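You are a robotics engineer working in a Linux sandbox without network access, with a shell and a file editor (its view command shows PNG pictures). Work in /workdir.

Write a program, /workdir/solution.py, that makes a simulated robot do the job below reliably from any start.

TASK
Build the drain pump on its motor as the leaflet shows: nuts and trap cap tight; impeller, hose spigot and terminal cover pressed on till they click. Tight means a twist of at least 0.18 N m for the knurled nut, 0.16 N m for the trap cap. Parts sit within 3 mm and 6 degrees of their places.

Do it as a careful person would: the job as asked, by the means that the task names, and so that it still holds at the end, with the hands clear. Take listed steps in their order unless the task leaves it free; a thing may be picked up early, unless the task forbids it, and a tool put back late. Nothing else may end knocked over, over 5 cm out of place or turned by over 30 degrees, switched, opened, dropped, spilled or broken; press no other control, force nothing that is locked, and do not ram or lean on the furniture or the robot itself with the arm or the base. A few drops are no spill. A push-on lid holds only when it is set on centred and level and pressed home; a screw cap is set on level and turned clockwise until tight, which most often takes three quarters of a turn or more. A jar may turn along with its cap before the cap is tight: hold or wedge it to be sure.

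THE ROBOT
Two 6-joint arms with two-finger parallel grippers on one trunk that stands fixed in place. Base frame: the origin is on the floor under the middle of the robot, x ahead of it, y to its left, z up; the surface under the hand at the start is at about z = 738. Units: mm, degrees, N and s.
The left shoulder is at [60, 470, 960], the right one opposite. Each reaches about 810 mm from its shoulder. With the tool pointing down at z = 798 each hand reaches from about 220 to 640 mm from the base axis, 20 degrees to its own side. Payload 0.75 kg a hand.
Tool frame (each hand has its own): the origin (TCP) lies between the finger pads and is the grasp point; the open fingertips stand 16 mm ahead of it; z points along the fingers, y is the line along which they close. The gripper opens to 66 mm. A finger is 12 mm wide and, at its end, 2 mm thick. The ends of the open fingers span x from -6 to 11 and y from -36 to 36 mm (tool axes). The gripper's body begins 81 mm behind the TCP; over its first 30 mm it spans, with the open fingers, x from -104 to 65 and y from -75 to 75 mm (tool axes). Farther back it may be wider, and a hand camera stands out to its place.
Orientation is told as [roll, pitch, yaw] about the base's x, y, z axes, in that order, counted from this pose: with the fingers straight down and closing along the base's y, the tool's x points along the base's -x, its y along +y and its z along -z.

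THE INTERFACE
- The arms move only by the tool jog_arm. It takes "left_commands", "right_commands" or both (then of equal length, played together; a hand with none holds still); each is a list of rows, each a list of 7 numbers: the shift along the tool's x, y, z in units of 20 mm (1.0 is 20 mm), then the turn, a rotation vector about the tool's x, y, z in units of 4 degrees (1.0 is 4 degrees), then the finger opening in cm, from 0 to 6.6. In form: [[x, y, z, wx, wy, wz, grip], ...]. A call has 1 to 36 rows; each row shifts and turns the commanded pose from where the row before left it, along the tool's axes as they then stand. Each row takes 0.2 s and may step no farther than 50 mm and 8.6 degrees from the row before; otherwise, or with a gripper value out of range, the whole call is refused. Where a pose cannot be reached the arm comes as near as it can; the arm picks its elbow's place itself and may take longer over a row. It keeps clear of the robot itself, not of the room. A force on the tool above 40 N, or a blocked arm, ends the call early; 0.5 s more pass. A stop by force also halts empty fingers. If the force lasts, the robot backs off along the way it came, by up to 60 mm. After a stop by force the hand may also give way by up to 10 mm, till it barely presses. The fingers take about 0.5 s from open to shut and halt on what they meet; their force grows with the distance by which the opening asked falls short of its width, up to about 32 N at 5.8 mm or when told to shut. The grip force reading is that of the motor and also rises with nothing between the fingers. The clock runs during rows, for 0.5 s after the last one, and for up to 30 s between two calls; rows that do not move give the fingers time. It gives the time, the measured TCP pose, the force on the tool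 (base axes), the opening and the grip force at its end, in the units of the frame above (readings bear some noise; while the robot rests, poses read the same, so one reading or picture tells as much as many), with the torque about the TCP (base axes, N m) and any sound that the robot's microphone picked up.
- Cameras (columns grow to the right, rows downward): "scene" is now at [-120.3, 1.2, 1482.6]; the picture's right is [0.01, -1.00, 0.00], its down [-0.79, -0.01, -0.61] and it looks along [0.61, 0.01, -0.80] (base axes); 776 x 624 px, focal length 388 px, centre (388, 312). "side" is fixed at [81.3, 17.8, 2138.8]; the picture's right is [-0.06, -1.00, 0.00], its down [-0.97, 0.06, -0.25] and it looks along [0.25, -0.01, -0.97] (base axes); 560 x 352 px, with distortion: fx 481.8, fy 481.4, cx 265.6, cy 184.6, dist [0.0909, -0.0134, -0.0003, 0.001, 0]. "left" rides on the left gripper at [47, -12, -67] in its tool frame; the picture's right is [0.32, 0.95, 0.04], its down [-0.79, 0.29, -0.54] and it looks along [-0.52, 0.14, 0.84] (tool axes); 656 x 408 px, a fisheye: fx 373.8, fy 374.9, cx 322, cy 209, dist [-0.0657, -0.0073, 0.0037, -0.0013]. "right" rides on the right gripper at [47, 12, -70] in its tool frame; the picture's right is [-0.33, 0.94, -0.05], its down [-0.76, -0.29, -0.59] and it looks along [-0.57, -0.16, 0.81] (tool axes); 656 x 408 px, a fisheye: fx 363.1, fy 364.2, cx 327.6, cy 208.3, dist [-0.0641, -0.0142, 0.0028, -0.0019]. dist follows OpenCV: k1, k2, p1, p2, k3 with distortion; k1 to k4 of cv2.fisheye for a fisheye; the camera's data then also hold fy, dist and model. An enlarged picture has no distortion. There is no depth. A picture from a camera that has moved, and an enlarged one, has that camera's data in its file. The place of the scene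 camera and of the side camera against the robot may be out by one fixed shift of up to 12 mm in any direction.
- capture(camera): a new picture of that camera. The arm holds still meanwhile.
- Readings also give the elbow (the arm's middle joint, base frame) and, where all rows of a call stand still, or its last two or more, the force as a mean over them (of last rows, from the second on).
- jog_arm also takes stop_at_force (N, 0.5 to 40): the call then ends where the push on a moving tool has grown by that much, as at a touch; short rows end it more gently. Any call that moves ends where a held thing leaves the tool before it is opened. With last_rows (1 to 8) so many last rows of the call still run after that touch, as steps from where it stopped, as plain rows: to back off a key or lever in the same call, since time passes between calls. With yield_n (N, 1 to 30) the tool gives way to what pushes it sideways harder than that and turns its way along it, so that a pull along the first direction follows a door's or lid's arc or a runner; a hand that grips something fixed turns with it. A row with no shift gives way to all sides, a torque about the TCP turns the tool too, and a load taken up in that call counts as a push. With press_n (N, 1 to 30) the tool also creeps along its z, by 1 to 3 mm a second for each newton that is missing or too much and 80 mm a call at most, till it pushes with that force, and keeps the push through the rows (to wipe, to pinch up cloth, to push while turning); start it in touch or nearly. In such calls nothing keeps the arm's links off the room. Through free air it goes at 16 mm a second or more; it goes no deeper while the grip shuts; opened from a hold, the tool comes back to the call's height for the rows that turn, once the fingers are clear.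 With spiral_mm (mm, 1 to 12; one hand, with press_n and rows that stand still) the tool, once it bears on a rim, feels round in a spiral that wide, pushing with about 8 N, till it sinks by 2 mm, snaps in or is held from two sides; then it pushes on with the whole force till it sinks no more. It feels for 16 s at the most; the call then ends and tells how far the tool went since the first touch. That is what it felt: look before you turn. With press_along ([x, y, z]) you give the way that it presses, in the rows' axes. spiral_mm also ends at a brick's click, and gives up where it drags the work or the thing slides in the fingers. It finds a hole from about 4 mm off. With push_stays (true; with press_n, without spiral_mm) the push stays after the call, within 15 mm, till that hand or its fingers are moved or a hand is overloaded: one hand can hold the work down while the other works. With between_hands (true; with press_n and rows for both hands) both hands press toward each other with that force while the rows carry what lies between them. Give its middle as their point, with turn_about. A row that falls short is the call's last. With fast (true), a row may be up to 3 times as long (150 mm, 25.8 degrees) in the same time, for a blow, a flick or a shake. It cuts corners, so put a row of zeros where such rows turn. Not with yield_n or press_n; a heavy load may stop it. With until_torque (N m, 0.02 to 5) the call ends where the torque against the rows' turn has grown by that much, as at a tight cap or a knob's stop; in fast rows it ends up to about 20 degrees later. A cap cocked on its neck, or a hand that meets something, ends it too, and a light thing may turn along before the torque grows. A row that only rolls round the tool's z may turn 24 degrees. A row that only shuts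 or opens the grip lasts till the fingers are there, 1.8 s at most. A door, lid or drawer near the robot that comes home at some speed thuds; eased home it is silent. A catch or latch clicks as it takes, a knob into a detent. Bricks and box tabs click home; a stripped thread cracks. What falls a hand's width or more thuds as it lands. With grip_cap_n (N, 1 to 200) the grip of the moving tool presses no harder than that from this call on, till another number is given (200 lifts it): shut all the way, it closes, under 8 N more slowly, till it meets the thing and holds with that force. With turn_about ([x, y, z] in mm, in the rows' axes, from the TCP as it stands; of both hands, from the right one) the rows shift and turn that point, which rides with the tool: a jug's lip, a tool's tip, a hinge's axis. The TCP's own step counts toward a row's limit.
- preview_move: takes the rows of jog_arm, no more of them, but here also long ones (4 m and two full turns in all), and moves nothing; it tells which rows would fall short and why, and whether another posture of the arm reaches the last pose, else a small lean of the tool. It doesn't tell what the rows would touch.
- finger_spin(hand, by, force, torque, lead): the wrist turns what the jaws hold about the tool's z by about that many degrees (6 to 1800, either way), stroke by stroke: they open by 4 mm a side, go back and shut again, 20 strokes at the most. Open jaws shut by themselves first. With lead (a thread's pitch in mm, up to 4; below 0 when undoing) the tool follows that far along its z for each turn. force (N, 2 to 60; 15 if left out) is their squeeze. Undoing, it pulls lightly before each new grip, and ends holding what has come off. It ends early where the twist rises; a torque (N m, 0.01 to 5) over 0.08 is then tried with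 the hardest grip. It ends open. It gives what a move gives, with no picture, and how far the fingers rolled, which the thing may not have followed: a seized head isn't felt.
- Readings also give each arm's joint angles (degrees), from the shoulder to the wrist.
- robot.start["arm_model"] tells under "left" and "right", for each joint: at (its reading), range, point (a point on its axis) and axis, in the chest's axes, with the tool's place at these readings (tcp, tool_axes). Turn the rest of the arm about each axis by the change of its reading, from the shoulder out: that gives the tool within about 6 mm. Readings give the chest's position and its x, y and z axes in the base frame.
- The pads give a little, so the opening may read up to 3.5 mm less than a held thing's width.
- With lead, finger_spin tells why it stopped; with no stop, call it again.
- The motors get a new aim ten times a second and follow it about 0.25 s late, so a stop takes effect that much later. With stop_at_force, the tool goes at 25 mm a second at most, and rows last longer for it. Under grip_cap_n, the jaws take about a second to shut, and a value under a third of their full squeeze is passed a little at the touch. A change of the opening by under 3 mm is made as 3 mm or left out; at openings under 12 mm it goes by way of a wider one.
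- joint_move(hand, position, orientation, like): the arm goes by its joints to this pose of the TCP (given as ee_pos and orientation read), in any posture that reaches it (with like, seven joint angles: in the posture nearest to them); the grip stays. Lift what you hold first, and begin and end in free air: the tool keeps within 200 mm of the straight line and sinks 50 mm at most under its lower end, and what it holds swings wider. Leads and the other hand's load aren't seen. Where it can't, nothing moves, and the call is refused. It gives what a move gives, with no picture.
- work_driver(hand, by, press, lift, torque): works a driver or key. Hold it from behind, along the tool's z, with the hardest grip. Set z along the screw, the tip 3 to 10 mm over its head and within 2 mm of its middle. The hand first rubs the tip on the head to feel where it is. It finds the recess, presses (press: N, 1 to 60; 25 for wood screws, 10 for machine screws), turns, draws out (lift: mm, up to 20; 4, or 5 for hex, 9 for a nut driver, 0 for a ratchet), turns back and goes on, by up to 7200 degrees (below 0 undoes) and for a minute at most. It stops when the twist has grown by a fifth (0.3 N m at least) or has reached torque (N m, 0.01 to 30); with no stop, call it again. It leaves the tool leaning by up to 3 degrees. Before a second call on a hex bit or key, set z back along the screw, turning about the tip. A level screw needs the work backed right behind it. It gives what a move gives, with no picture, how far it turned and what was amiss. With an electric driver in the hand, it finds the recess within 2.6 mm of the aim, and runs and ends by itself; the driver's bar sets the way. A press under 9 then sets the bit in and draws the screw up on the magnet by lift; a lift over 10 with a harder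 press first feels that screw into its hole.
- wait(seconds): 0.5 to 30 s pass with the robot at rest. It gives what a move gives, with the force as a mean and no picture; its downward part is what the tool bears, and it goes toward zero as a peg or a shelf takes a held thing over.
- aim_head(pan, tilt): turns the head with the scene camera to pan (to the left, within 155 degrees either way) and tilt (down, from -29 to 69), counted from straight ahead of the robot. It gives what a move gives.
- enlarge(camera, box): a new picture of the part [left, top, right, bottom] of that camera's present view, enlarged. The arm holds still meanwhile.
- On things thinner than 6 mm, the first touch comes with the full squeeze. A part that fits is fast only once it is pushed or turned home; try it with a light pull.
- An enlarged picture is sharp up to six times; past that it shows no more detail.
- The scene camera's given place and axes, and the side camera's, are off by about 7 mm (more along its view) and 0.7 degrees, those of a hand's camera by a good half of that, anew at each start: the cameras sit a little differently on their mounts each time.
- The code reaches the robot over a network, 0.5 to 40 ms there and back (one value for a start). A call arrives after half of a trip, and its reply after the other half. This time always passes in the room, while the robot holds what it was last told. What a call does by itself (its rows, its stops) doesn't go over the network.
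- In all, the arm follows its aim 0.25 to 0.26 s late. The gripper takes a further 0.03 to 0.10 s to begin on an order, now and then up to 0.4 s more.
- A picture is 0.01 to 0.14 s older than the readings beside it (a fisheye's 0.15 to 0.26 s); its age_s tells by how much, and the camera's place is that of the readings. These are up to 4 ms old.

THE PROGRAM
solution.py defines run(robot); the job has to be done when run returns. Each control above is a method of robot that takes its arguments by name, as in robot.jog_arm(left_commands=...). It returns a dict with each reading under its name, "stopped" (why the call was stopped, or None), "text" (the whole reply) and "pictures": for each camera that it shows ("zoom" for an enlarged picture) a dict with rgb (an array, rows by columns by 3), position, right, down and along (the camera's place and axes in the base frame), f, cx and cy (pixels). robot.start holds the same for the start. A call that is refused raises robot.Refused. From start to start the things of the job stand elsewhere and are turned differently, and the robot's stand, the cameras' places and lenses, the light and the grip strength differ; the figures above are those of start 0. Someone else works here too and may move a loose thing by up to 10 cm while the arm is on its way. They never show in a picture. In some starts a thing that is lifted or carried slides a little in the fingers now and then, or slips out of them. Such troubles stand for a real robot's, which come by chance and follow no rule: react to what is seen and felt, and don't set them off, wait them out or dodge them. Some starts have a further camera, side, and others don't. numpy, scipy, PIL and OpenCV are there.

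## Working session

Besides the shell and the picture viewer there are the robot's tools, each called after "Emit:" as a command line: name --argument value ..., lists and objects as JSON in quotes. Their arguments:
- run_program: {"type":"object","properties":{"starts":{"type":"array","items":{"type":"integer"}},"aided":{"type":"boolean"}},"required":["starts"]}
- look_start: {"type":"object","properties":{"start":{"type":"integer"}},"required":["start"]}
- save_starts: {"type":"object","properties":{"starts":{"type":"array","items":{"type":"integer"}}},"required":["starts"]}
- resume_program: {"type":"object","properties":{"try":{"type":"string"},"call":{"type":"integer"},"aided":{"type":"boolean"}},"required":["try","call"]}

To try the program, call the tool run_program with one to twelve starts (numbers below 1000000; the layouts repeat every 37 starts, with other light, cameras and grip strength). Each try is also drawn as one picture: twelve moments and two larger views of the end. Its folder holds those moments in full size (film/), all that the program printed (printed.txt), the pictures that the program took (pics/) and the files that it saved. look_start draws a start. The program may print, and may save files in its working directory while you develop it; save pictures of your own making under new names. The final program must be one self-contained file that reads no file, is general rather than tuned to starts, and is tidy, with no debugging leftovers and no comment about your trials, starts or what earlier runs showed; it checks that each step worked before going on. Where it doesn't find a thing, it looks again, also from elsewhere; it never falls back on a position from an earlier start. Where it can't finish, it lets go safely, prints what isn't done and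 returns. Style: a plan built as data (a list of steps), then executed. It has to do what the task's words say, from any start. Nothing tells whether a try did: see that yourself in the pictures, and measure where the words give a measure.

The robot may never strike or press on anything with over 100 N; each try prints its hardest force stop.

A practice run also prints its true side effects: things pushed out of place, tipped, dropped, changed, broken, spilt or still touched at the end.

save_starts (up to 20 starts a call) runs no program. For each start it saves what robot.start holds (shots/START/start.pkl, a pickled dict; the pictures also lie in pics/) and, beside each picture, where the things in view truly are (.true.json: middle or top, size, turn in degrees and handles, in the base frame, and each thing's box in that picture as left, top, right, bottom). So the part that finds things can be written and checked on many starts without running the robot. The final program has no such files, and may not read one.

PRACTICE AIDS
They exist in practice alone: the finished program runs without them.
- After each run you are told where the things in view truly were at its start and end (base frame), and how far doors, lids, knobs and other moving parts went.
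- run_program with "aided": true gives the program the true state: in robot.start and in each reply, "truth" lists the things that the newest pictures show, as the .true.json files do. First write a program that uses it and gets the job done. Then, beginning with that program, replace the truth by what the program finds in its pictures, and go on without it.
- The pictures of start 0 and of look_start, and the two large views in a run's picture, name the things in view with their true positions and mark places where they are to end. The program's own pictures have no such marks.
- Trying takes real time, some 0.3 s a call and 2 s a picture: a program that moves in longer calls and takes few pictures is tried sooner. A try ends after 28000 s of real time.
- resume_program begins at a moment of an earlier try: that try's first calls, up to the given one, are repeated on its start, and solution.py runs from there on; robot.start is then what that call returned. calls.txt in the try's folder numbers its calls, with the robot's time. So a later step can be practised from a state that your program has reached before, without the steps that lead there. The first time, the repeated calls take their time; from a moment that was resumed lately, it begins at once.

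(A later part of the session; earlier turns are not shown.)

```bash
cd /workdir && ls && wc -l src/*.py && cat build.py && cat src/a_geom.py src/b_vision.py
```

```text
build.py
dev.py
devtail.py
dims.py
dims2.py
ed.py
exp.py
exp2.py
exp3.py
exp4.py
exp5.py
lg.sh
mont.py
pics
runs
s1.py
s2.py
s3.py
shots
solution.py
src
start0
t1.py
t2.py
t3.py
t4.py
t5.py
t6.py
t7.py
t8.py
tmp
   87 src/a_geom.py
  224 src/b_vision.py
   89 src/c_parts.py
   38 src/d_kin.py
   71 src/e_est.py
  210 src/f_arm.py
   93 src/g_world.py
  197 src/g_xfind.py
  118 src/h_plan.py
  314 src/i_job.py
 1441 total
import sys,glob,os,re
names=sys.argv[1]
code=''.join(open(f).read() for f in sorted(glob.glob('/workdir/src/*.py')) if names in('all','final') or os.path.basename(f)[0] in names)
if names=='final': code=''.join(l for l in code.splitlines(True) if not l.rstrip().endswith('# dev'))
for f in sys.argv[2:]: code+='\n\n'+(open(f).read() if f.endswith('.py') else f+'\n')
open('/workdir/solution.py','w').write(code); compile(code,'solution.py','exec')
import ast,builtins
tree=ast.parse(code); bound=set(dir(builtins))
for n in ast.walk(tree):
    if isinstance(n,ast.Name) and not isinstance(n.ctx,ast.Load): bound.add(n.id)
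    elif isinstance(n,(ast.FunctionDef,ast.ClassDef,ast.ExceptHandler)): bound.add(n.name)
    elif isinstance(n,ast.arg): bound.add(n.arg)
    elif isinstance(n,ast.alias): bound.add(n.asname or n.name)
bad={n.id for n in ast.walk(tree) if isinstance(n,ast.Name)}-bound
if bad: print('UNDEFINED',bad)
import itertools
import math
from collections import namedtuple

import cv2
import numpy as np
from scipy.spatial import cKDTree
from scipy.spatial.transform import Rotation

cv2.setNumThreads(1)
DEG = math.pi / 180
X, Y, Z = np.eye(3)


# ---------------------------------------------------------------- poses (4 x 4, mm)

def rot(vector):
    return cv2.Rodrigues(np.asarray(vector, float))[0]


def rotvec(matrix):
    return Rotation.from_matrix(matrix[:3, :3]).as_rotvec()


def pose(position=(0, 0, 0), rotation=None):
    result = np.eye(4)
    result[:3, 3] = position
    if rotation is not None:
        result[:3, :3] = rotation
    return result


def inv(t):
    return pose(-t[:3, :3].T @ t[:3, 3], t[:3, :3].T)


def apply(t, points):
    return np.asarray(points, float) @ t[:3, :3].T + t[:3, 3]


def unit(vector):
    return vector / (np.linalg.norm(vector, axis=-1, keepdims=True) + 1e-12)


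def norm(vector):
    return float(np.linalg.norm(vector))


def wrap(angle, period=2 * math.pi):
    return (angle + period / 2) % period - period / 2


def heading(vector):
    return math.atan2(vector[1], vector[0])


def toward(angle):
    return np.array([math.cos(angle), math.sin(angle), 0.0])


def shifted(t, shift):
    return pose(t[:3, 3] + shift, t[:3, :3])


def turned(t, vector, about):
    """The pose after a turn (rotation vector, base axes) about a point."""
    r = rot(vector)
    return pose(about + r @ (t[:3, 3] - about), r @ t[:3, :3])


def twist(step):
    """Pose from three shifts and a rotation vector."""
    return pose(step[:3], rot(step[3:]))


def untwist(t):
    return np.r_[t[:3, 3], rotvec(t)]


def upright(position, yaw=0.0):
    return pose(position, rot(Z * yaw))


def turn_between(a, b):
    """Rotation vector of the least turn that takes direction a to direction b."""
    axis = np.cross(a, b)
    return unit(axis) * math.atan2(norm(axis), a @ b)


# ---------------------------------------------------------------- solid models

class Model:
    """Turned solids (x, y, outline as (radius, height) pairs, counter-clockwise) and boxes
    (x0, x1, y0, y1, z0, z1, yaw). Blockers are boxes that only hide, lines are bare edges."""

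    def __init__(self, lathes=(), boxes=(), blockers=(), lines=()):
        cones = [(x, y, *a, *b) for x, y, outline in lathes for a, b in zip(outline, outline[1:])]
        cones = np.array(cones, float).reshape(-1, 6)
        flat = np.abs(cones[:, 3] - cones[:, 5]) < 1e-2
        self.discs, self.cones = cones[flat], cones[~flat]
        self.circles = list(dict.fromkeys((x, y, r, z) for x, y, outline in lathes for r, z in outline if r > 0))
        self.boxes = [np.array(box, float) for box in (*boxes, *blockers)]
        self.lines = [(np.array(a, float), np.array(b, float)) for a, b in lines]
        for box in boxes:
            corners = np.array(list(itertools.product(box[0:2], box[2:4], box[4:6]))) @ rot(Z * box[6]).T
            self.lines += [(corners[i], corners[i | bit]) for i in range(8) for bit in (1, 2, 4) if not i & bit]
        cloud = [self.edges(np.array([0, 0, 1e4]), 5.0)[0]]
        for x, y, r0, z0, r1, z1 in self.cones:
            for share in np.linspace(0, 1, int(abs(z1 - z0) / 9) + 2)[1:-1]:
                ring = np.linspace(0, 2 * math.pi, int(r0) + 3, endpoint=False)
                cloud.append([(r0 + share * (r1 - r0)) * toward(a) + (x, y, z0 + share * (z1 - z0)) for a in ring])
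        self.cloud = np.vstack(cloud)
        self.height, self.radius = self.cloud[:, 2].max(), np.hypot(*self.cloud[:, :2].T).max()

    def edges(self, eye, step):
        """Points and directions along all creases and along the outlines seen from the eye."""
        points, tangents = [], []
        for x, y, r, z in self.circles:
            a = np.linspace(0, 2 * math.pi, max(10, int(6.28 * r / step + 0.37)), endpoint=False) + z
            points.append(np.c_[x + r * np.cos(a), y + r * np.sin(a), 0 * a + z])
            tangents.append(np.c_[-np.sin(a), np.cos(a), 0 * a])
        lines = list(self.lines)
        for x, y, r0, z0, r1, z1 in self.cones:
            cosine = (r0 + (r1 - r0) * (eye[2] - z0) / (z1 - z0)) / (math.hypot(eye[0] - x, eye[1] - y) + 1e-9)
            if abs(cosine) < 0.97 and abs(z1 - z0) > 2.5:
                for sign in (-1, 1):
                    out = toward(heading(eye - (x, y, 0)) + sign * math.acos(cosine))
                    lines.append(((r0 + 0.01) * out + (x, y, z0), (r1 + 0.01) * out + (x, y, z1)))
        for a, b in lines:
            count = int(norm(b - a) / step + 0.37)
            points.append(a + np.outer((np.arange(count) + 0.5) / max(count, 1), b - a))
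            tangents.append(np.tile(unit(b - a), (count, 1)))
        return np.vstack(points), np.vstack(tangents)

    def first_hit(self, eye, points):
        """Share of the way from the eye to each point at which the model is first met."""
        d = points - eye
        d[np.abs(d) < 1e-9] = 1e-9
        dx, dy, dz = d[:, :1], d[:, 1:2], d[:, 2:]
        best = np.full(len(d), np.inf)
        if len(self.discs):
            x, y, r0, z0, r1, _ = self.discs.T
            t = (z0 - eye[2]) / dz
            rr = (eye[0] - x + t * dx) ** 2 + (eye[1] - y + t * dy) ** 2
            best = np.where((t > 0) & ((rr - r0 ** 2) * (rr - r1 ** 2) <= 0), t, np.inf).min(1)
        if len(self.cones):
            x, y, r0, z0, r1, z1 = self.cones.T
            k = (r1 - r0) / (z1 - z0)
            ex, ey, er = eye[0] - x, eye[1] - y, r0 + k * (eye[2] - z0)
            a = dx ** 2 + dy ** 2 - (k * dz) ** 2 + 1e-12
            b = ex * dx + ey * dy - er * k * dz
            gap = b * b - a * (ex ** 2 + ey ** 2 - er ** 2)
            root = np.sqrt(np.abs(gap))
            for t in ((-b - root) / a, (-b + root) / a):
                z = eye[2] + t * dz
                best = np.minimum(best, np.where((gap > 0) & (t > 0) & ((z - z0) * (z - z1) <= 0), t, np.inf).min(1))
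        for box in self.boxes:
            r = rot(Z * box[6])
            way = d @ r + 1e-12
            low, high = (box[0:6:2] - eye @ r) / way, (box[1:6:2] - eye @ r) / way
            near, far = np.minimum(low, high).max(1), np.maximum(low, high).min(1)
            best = np.minimum(best, np.where((near < far) & (near > 0), near, np.inf))
        return best

    def hides(self, eye, points):
        return self.first_hit(eye, points) < 1 - 0.25 / np.linalg.norm(points - eye, axis=1)


# ---------------------------------------------------------------- pictures and edge fitting

Fit = namedtuple("Fit", "pose information support count")


class View:
    """An undistorted picture. All poses in here are in the camera's frame."""
    BINS = 8

    def __init__(self, picture):
        self.rgb = picture["rgb"]
        self.f, self.centre = float(picture["f"]), np.array([picture["cx"], picture["cy"]], float) - 0.5
        u, _, vt = np.linalg.svd(np.c_[picture["right"], picture["down"], picture["along"]])
        self.told = pose(picture["position"], u @ vt)
        self.size = np.array(self.rgb.shape[1::-1])
        self.free = np.ones(self.rgb.shape[:2], np.uint8)
        tone = cv2.GaussianBlur(self.rgb.astype(np.float32), (0, 0), 0.8)
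        self.tone = np.sqrt((tone + 6) / (np.percentile(tone[::8, ::8], 90) + 30))
        self._distances = None

    def project(self, points):
        return self.f * points[..., :2] / np.maximum(points[..., 2:], 1.0) + self.centre

    def ray(self, pixels):
        flat = (np.asarray(pixels, float) - self.centre) / self.f
        return np.concatenate([flat, np.ones_like(flat[..., :1])], -1)

    def shows(self, points):
        uv = self.project(points)
        inside = (points[:, 2] > 5) & (uv > 3).all(1) & (uv < self.size - 4).all(1)
        uv = np.clip(uv, 0, self.size - 1).astype(int)
        return inside & (self.free[uv[:, 1], uv[:, 0]] > 0)

    def distances(self):
        """For each edge direction, the distance in pixels to the nearest clear edge, at half size."""
        if self._distances is None:
            half = cv2.resize(self.tone, None, fx=0.5, fy=0.5, interpolation=cv2.INTER_AREA)
            gx, gy = cv2.Sobel(half, -1, 1, 0), cv2.Sobel(half, -1, 0, 1)
            best = (gx ** 2 + gy ** 2).argmax(2)[..., None]
            gx, gy = (np.take_along_axis(g, best, 2)[..., 0] for g in (gx, gy))
            edge = cv2.Canny((gx * 1000).astype(np.int16), (gy * 1000).astype(np.int16), 170, 330, L2gradient=True) > 0
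            angle = np.arctan2(gy, gx) / math.pi * self.BINS
            self._distances = 2 * np.stack([
                cv2.distanceTransform(np.uint8(~(edge & (np.abs(wrap(angle - k, self.BINS)) < 0.95))), cv2.DIST_L2, 3)
                for k in range(self.BINS)]).clip(0, 500)
        return self._distances

    def samples(self, model, where, others, spacing):
        """Visible edge points of the model: pixels, normals and the pixels' change with a twist."""
        eye = inv(where)[:3, 3]
        points, tangents = model.edges(eye, spacing * norm(eye) / self.f)
        for test in [lambda p: ~self.shows(apply(where, p)), lambda p: model.hides(eye, p)] + [
                lambda p, m=m, t=inv(t): m.hides(t[:3, 3], apply(t @ where, p)) for m, t in others]:
            keep = ~test(points)
            points, tangents = points[keep], tangents[keep]
        seen = apply(where, points)
        uv = self.project(seen)
        along = unit(self.project(seen + 0.01 * tangents @ where[:3, :3].T) - uv)
        moves = [np.tile(axis, (len(points), 1)) for axis in (X, Y, Z)] + [np.cross(axis, points) for axis in (X, Y, Z)]
        moves = np.stack(moves, 1) @ where[:3, :3].T
        change = (self.project(seen[:, None] + 1e-4 * moves) - uv[:, None]) * 1e4
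        return uv, np.c_[-along[:, 1], along[:, 0]], change

    def edges_across(self, uv, normals, reach, count=4):
        """The strongest edges along each normal: their offsets and weights."""
        steps = np.arange(-reach - 2, reach + 3, dtype=np.float32)
        along = np.c_[normals[:, 1], -normals[:, 0]]
        strips = [cv2.remap(self.tone, ((uv + k * along)[:, None] + steps[None, :, None] * normals[:, None]).astype(np.float32),
                            None, cv2.INTER_LINEAR, borderMode=cv2.BORDER_REPLICATE) for k in (-2.5, -1, 1, 2.5)]
        mean = sum(strips) / 4
        slope = np.linalg.norm(mean[:, 2:] - mean[:, :-2], axis=2)
        slant = np.linalg.norm(strips[2] - strips[1], axis=2)[:, 2:-2]
        left, mid, right = slope[:, :-2], slope[:, 1:-1], slope[:, 2:]
        strength = np.where((mid > left) & (mid >= right) & (slant < 0.5 * mid + 0.01) & (mid > 0.03), mid, 0)
        offsets = steps[2:-2] + np.clip(0.5 * (left - right) / (left - 2 * mid + right - 1e-9), -0.5, 0.5)
        top = np.argsort(-strength, 1)[:, :count]
        strength = np.take_along_axis(strength, top, 1)
        return np.take_along_axis(offsets, top, 1), strength ** 2 / (strength ** 2 + 0.12 ** 2)

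    def search(self, model, where, spread, others=(), tries=2500):
        """Likely poses round `where`; the columns of spread are twists of one standard deviation."""
        uv, normals, change = self.samples(model, where, others, 7)
        if len(uv) < 12:
            return where
        random = np.random.default_rng(0)
        some = random.permutation(len(uv))[:220]
        uv, normals = uv[some], normals[some]
        change = np.einsum("nkc,kj->jnc", change[some], spread).reshape(spread.shape[1], -1)
        bins = np.round(np.arctan2(normals[:, 1], normals[:, 0]) / math.pi * self.BINS).astype(int) % self.BINS
        maps = self.distances()
        axes, gains, _ = np.linalg.svd(change / math.sqrt(len(uv)), full_matrices=False)
        crowd = random.normal(size=(tries, len(gains))) * 1.2
        crowd[0] = 0
        width = max(gains[0] * 0.3, 3.0)
        while True:
            at = ((uv.ravel() + crowd @ change) * 0.5 + 0.25).astype(np.int32)
            gap = maps[bins, at[:, 1::2].clip(0, maps.shape[1] - 1), at[:, 0::2].clip(0, maps.shape[2] - 1)]
            score = (1 / (1 + (gap / np.float32(width)) ** 2)).mean(1) - 0.002 * (crowd ** 2).sum(1)
            best = crowd[np.argsort(-score)[:30]]
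            if width < 2.5:
                return where @ twist(spread @ best[0])
            jitter = random.normal(size=(30, 25, len(gains))) * np.minimum(0.45 * width / (gains + 1e-9), 0.6)
            jitter[:, 0] = 0
            crowd = (best[:, None] + jitter @ axes.T).reshape(-1, len(gains))
            width *= 0.72

    def refine(self, model, where, spread, others=(), start=None, widths=(4.0, 2.0, 1.1)):
        """Least-squares fit of the model's edges to the picture's, with `where` and spread as the prior."""
        state = np.zeros(spread.shape[1])
        if start is not None:
            state = np.linalg.lstsq(spread, untwist(inv(where) @ start), rcond=None)[0]
        for width in widths:
            uv, normals, change = self.samples(model, where @ twist(spread @ state), others, 3 + 1.5 * width)
            if len(uv) < 12:
                return Fit(where, np.zeros((6, 6)), 0.0, 0)
            offsets, strength = self.edges_across(uv, normals, int(3 * width + 1))
            full = np.einsum("nkc,nc->nk", change, normals)
            slope, step = full @ spread, np.zeros(len(state))
            trust = min(1.0, 60 / len(uv)) / (0.6 * width) ** 2
            for _ in range(6):
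                miss = offsets - (slope @ step)[:, None]
                near = strength * np.exp(-0.5 * (miss / width) ** 2)
                weights = near / (near.sum(1, keepdims=True) + 0.25)
                weight = trust * weights.sum(1)
                step += np.linalg.solve(slope.T @ (slope * weight[:, None]) + np.eye(len(state)),
                                        trust * slope.T @ (weights * miss).sum(1) - state - step)
            state += step
        support = float(((np.abs(miss) < 1.6) * np.sqrt(strength)).max(1).mean())
        return Fit(where @ twist(spread @ state), full.T @ (full * weight[:, None]), support, len(uv))

    def find(self, model, where, spread, others=()):
        """The better of the fits that begin at the expected pose and at the searched one."""
        starts = [None, self.search(model, where, spread, others)]
        return max((self.refine(model, where, spread, others, start) for start in starts), key=lambda fit: fit.support)


def spread_about(frame, shifts, turns):
    """Twists of a model that is uncertain by shifts (mm) along and turns (degrees) about the axes
    of `frame`, a pose in the model's own frame."""
    axes, origin = frame[:3, :3].T, frame[:3, 3]
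    columns = [np.r_[axis * size, 0, 0, 0] for axis, size in zip(axes, np.broadcast_to(shifts, 3)) if size]
    columns += [np.r_[np.cross(origin, axis), axis] * size * DEG for axis, size in zip(axes, np.broadcast_to(turns, 3)) if size]
    return np.array(columns).T
```

```bash
cd /workdir && cat src/c_parts.py src/d_kin.py src/e_est.py
```

```text
# ---------------------------------------------------------------- the pump, at its nominal size

STUDS = [tuple(60 * toward(angle * DEG)[:2]) for angle in (90, -35, 215)]
OUTLET = tuple(62 * toward(28 * DEG)[:2])


def turned_part(*outline):
    return Model([(0, 0, outline)])


MOTOR = Model(
    [(0, 0, [(24, 6), (24, 46.6), (37, 46.6), (37, 54), (23.9, 54), (23.9, 56.8), (17.4, 56.8), (17, 45), (11, 45), (11, 12)])]
    + [(x, y, [(6.9, 6), (6.9, 90.3), (3, 90.3), (3, 114), (2.2, 115), (0, 115)]) for x, y in STUDS],
    [(-75, 75, -105, 80, 5.5, 6, 0), (-24.2, 24.2, -90, -56, 42, 45.7, 0), (-14.2, 14.2, -79.3, -65, 45.7, 51.4, 0),
     (-44, 44, -90.4, -88.6, 6, 44.2, 0), (-44, 44, -45.3, -43.5, 6, 44.2, 0),
     (4, 10, -72.5, -71.9, 51.4, 60.8, 0), (-10, -4, -72.5, -71.9, 51.4, 60.8, 0)]
    + [(30, 68.5, -8.5, 8.5, 47, 53.7, heading(stud)) for stud in STUDS],
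    [(-40, 40, -88, -46, 7, 42, 0), (-31, 31, -44, 12, 14, 35, 0), (-28, 28, -95, -90, 14, 35, 0)])
HOUSING = Model(
    [(0, 0, [(29.5, 0), (37, 0), (37, 46), (35, 48), (28, 48), (28, 64), (24, 64), (24, 75), (23, 76), (20.4, 76),
             (18.9, 74.5), (18.9, 42.4), (11.6, 42.4), (11.6, 40), (29.5, 40), (29.5, 0)]),
     (*OUTLET, [(0, 16), (16.6, 16), (16.6, 38), (13, 38), (13, 52.5), (12, 53.6), (10.6, 53.6), (9.4, 52.4), (9.4, 34), (0, 34)])]
    + [(x, y, [(3.7, 36), (10.6, 36), (10.6, 48), (3.7, 48), (3.7, 36)]) for x, y in STUDS],
    [(33, 54, -4.9, 4.9, 36.4, 47.6, heading(stud)) for stud in STUDS],
    [(33, 50, -8, 8, 18, 36, heading(OUTLET))])
ROTOR = turned_part((0, 0), (8, 0), (9.9, 2), (9.9, 32.3), (9.2, 33), (6.5, 33), (6.5, 53.9), (5.3, 55.1), (3, 55.1),
                    (3, 63.3), (2.2, 64.2), (0, 64.2))
SEAL = turned_part((6.9, 0), (15.4, 0), (16.4, 1), (16.4, 14), (15.4, 15), (8.15, 15), (6.9, 13.75), (6.9, 0))
IMPELLER = Model([(0, 0, [(0, 0), (8, 0), (8, 20.5), (6.5, 22), (0, 22)])],
                 [(7, 22, -1.45, 1.45, 0.1, 11.8, k * 90 * DEG) for k in range(4)])
GASKET = turned_part((24.85, 0), (28, 0), (28.75, 0.8), (28.75, 7.4), (28.15, 8), (25.6, 8), (24.85, 7.2), (24.85, 0))
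NUT = turned_part((3.25, 0), (7, 0), (7, 5.2), (12.45, 5.2), (12.45, 14.95), (11.4, 16), (3.25, 16), (3.25, 0))
VALVE = turned_part((0, 0), (8, 0), (8.95, 1), (8.95, 20), (8.95, 22.5), (6, 26), (0, 26))
SPIGOT = turned_part((14.5, 0), (16.5, 0), (16.5, 29), (14.4, 31), (11.1, 31), (11.1, 51), (10, 52), (7.8, 52), (7.8, 27),
                     (13.4, 27), (13.4, 1.2), (14.5, 0))
STRAINER = turned_part((0, 0), (16.5, 0), (18.55, 1.6), (18.55, 39.4), (17.95, 40), (15.45, 40), (15.45, 3), (0, 3))
CAP = turned_part((0, 26), (24.5, 26), (24.5, 0), (27.95, 0), (27.95, 27.9), (26.95, 29), (0, 29))
COVER = Model([], [(-18, 18, -11, 11, 0, 20, 0), (-14.7, 14.7, -7.7, 7.7, 0, 3, 0)])
BLOCK = Model([(0, 0, [(11, 20.02), (11, -0.02)])], [(-30, 30, -30, 30, 0, 20, 0)])

WOOD, BLACK, PALE, BLUE, GREEN, RED, YELLOW, UNSEEN = range(8)
# A grip is across the part's axis, or on its wall at that radius.
Grip = namedtuple("Grip", "height width wall", defaults=(0,))
# paint: a colour, then (colour, normal, offset) for what lies beyond a plane;
# postures: (tilt, spin) in degrees in which it can lie, the usual one first;
# period: the turn in degrees after which it fits again, 0 for any turn;
# pinch: the grip to fit the part with; waist: the grip to carry it with; squeeze in N
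Kind = namedtuple("Kind", "name model paint postures period pinch waist squeeze", defaults=(None, None, 0))
UP, SIDE, OVER = (0, 0), (90, 0), (180, 0)
KINDS = {kind.name: kind for kind in [
    Kind("motor", MOTOR, [BLACK, (RED, -Y, 46), (PALE, -Z, -6.1)], [UP], 360),
    Kind("housing", HOUSING, [PALE], [UP], 360, Grip(72, 48), Grip(73, 48), 30),
    Kind("magnet rotor", ROTOR, [BLACK, (PALE, Z, 33.1)], [UP, SIDE], 0, Grip(50, 13), Grip(28, 20), 20),
    Kind("shaft seal", SEAL, [BLUE], [UP, SIDE], 0, Grip(13, 33), Grip(11, 33), 8),
    Kind("impeller", IMPELLER, [PALE], [UP, (90, 45), (135, 45)], 0, Grip(19.5, 16), Grip(20, 16), 30),
    Kind("gasket ring", GASKET, [RED], [UP], 0, Grip(5, 4, 26.8), Grip(4.5, 4, 26.8), 8),
    Kind("knurled nut", NUT, [BLACK], [UP, SIDE, OVER], 0, Grip(12.5, 25), Grip(12.5, 25), 30),
    Kind("check valve", VALVE, [RED, (BLACK, Z, 20)], [UP, SIDE, OVER], 0, Grip(22, 18), Grip(16, 18), 12),
    Kind("hose spigot", SPIGOT, [PALE], [SIDE, UP, OVER], 0, Grip(40, 22), Grip(21, 33), 30),
    Kind("coin strainer", STRAINER, [GREEN], [UP, SIDE, OVER], 0, Grip(36, 37), Grip(28, 37), 12),
    Kind("trap cap", CAP, [BLACK], [UP, SIDE, OVER], 0, Grip(16, 56), Grip(16, 56), 25),
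    Kind("terminal cover", COVER, [YELLOW], [UP, SIDE, (90, 90), OVER], 180, Grip(14, 22), Grip(12, 22), 25),
    Kind("rotor block", BLOCK, [WOOD], [UP, SIDE], 90),
]}


def finger_edges(width):
    """The edges of both fingers that stand out in a hand camera's picture, in the tool's frame."""
    edges = [((-1.27, -0.07, 16), (-15.71, 3.96, -24)), ((8.61, 3.52, 14), (14.25, 15.76, -14)), ((8.21, -0.07, 16), (-1.27, -0.07, 16))]
    return Model(lines=[[(x, side * (width / 2 + y), z) for x, y, z in edge] for edge in edges for side in (-1, 1)])


def hand_room(points, opening):
    """How near a hand comes to any of these points of its tool frame; negative where it meets them."""
    x, y, z = points[:, 0], np.abs(points[:, 1]), points[:, 2]
    back = np.clip(16 - z, 0, None)
    solids = [(x - 8.5 - 0.2 * back, -1.5 - 0.36 * back - x, y - opening / 2 - np.minimum(2.5 + 0.44 * back, 36), z - 16),
              (x - 62, 25 - x, y - 28, z + 62), (x - 65, -104 - x, y - 75, z + 81, -150 - z), (np.abs(x) - 50, y - 45, z + 150, -240 - z)]
    room = 200.0
    for gaps in solids:
        gaps = np.array(gaps)
        room = (np.linalg.norm(np.maximum(gaps, 0), axis=0) + np.minimum(gaps.max(0), 0)).min(initial=room)
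    return room


HAND_CORNERS = np.array([*itertools.product((65, -104), (-75, 75), (-81, -150)), *itertools.product((62,), (-28, 28), (-62,))])
PINCH, WALL_PINCH = np.array([0.0, 0.0, 10.0]), np.array([2.0, 0.0, 14.0])


# ---------------------------------------------------------------- arm kinematics

UPPER_ARM, FOREARM, HAND_LENGTH = (59.55, 300.0), 300.0, 199.8
TOOL_AXES = np.array([[0.0, 0, 1], [0, 1, 0], [-1, 0, 0]])
FINGERS_DOWN = np.diag([-1.0, 1, -1])
JOINT_LOW = np.array([-170, -98, 14, -170, -100, -172]) * DEG
JOINT_HIGH = np.array([170, 67, 173, 170, 122, 172]) * DEG


def forward(q, shoulder, longer=(0, 0, 0)):
    r = rot(Z * q[0]) @ rot(Y * q[1])
    elbow = shoulder + r @ (UPPER_ARM[0], 0, UPPER_ARM[1] + longer[0])
    r = r @ rot(Y * (q[2] - 90 * DEG))
    wrist = elbow + r[:, 0] * (FOREARM + longer[1])
    r = r @ rot(X * q[3]) @ rot(Y * q[4]) @ rot(X * q[5])
    return pose(wrist + r[:, 0] * (HAND_LENGTH + longer[2]), r @ TOOL_AXES)


def inverse(tool, shoulder):
    """Joint angles with the elbow up and the wrist unflipped, or None out of reach."""
    x, y, z = tool[:3, 3] - HAND_LENGTH * tool[:3, 2] - shoulder
    upper, span = math.hypot(*UPPER_ARM), math.sqrt(x * x + y * y + z * z)
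    if not 60 < span < upper + FOREARM:
        return None
    bend, kink = math.acos((span ** 2 - upper ** 2 - FOREARM ** 2) / (2 * upper * FOREARM)), math.atan2(*UPPER_ARM)
    lean = math.atan2(math.hypot(x, y), z) - math.atan2(FOREARM * math.sin(bend), upper + FOREARM * math.cos(bend))
    q = [math.atan2(y, x), lean - kink, bend + kink]
    r = (rot(Z * q[0]) @ rot(Y * (q[1] + q[2] - 90 * DEG))).T @ tool[:3, :3] @ TOOL_AXES.T
    return np.array(q + [math.atan2(r[1, 0], -r[2, 0]), math.acos(np.clip(r[0, 0], -1, 1)), math.atan2(r[0, 1], r[0, 2])])


def jacobian(q, shoulder):
    """Shift (mm) and turn of the tool, in base axes, for a turn of each joint."""
    here = forward(q, shoulder)
    moved = [forward(q + step, shoulder) for step in 1e-5 * np.eye(6)]
    return 1e5 * np.array([np.r_[t[:3, 3] - here[:3, 3], rotvec(t[:3, :3] @ here[:3, :3].T)] for t in moved]).T


# ---------------------------------------------------------------- what is known, and how well

class Belief:
    """One Kalman filter over the errors of arms and cameras and the places of the things."""

    def __init__(self):
        self.state, self.covariance, self.slots = np.zeros(0), np.zeros((0, 0)), {}

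    def __getitem__(self, key):
        return self.state[self.slots[key]]

    def reset(self, key, value, deviation):
        if key not in self.slots:
            self.slots[key] = len(self.state) + np.arange(len(deviation))
            self.state = np.r_[self.state, np.zeros(len(deviation))]
            self.covariance = np.pad(self.covariance, (0, len(deviation)))
        at = self.slots[key]
        self.state[at] = value
        self.covariance[at] = self.covariance[:, at] = 0
        self.loosen(key, deviation)

    def deviation(self, key):
        return np.sqrt(self.covariance.diagonal()[self.slots[key]])

    def loosen(self, key, deviation):
        self.covariance[self.slots[key], self.slots[key]] += np.square(deviation)

    def fade(self, key, share, deviation):
        at = self.slots[key]
        self.state[at] *= share
        self.covariance[at] *= share
        self.covariance[:, at] *= share
        self.loosen(key, np.multiply(deviation, math.sqrt(1 - share ** 2)))

    def _slope(self, predict, keys):
        back, slope = inv(predict()), np.zeros((6, len(self.state)))
        for i in np.concatenate([self.slots[key] for key in keys]):
            self.state[i] += 1e-5
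            slope[:, i] = untwist(back @ predict()) * 1e5
            self.state[i] -= 1e-5
        return slope

    def spread(self, predict, keys):
        """Twists of one standard deviation of a predicted pose."""
        slope = self._slope(predict, keys)
        sizes, axes = np.linalg.eigh(slope @ self.covariance @ slope.T)
        return axes * np.sqrt(np.maximum(sizes, 1e-12))

    def update(self, predict, keys, fit, size, blur=0.16):
        """Takes in the fitted pose of a model of this size that is true to `blur` mm, unless it contradicts the belief."""
        sizes, axes = np.linalg.eigh(fit.information)
        whiten, before = (axes * np.sqrt(np.maximum(sizes, 0))).T, self.state.copy()
        errors = blur * whiten @ np.c_[np.diag([0.5, 0.5, 1.0, *[0.7 / size] * 3]), np.r_[inv(fit.pose)[:3, 3] / size, 0, 0, 0]]
        noise = np.eye(6) + errors @ errors.T
        for _ in range(4):
            slope = whiten @ self._slope(predict, keys)
            miss = whiten @ untwist(inv(predict()) @ fit.pose) + slope @ (self.state - before)
            weight = np.linalg.inv(slope @ self.covariance @ slope.T + noise)
            gain = self.covariance @ slope.T @ weight
            step = before + gain @ miss - self.state
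            self.state += step
            if norm(slope @ step) < 30:
                break
        if miss @ weight @ miss > 45:
            self.state = before
            return False
        keep = np.eye(len(before)) - gain @ slope
        self.covariance = keep @ self.covariance @ keep.T + gain @ noise @ gain.T
        return True
```

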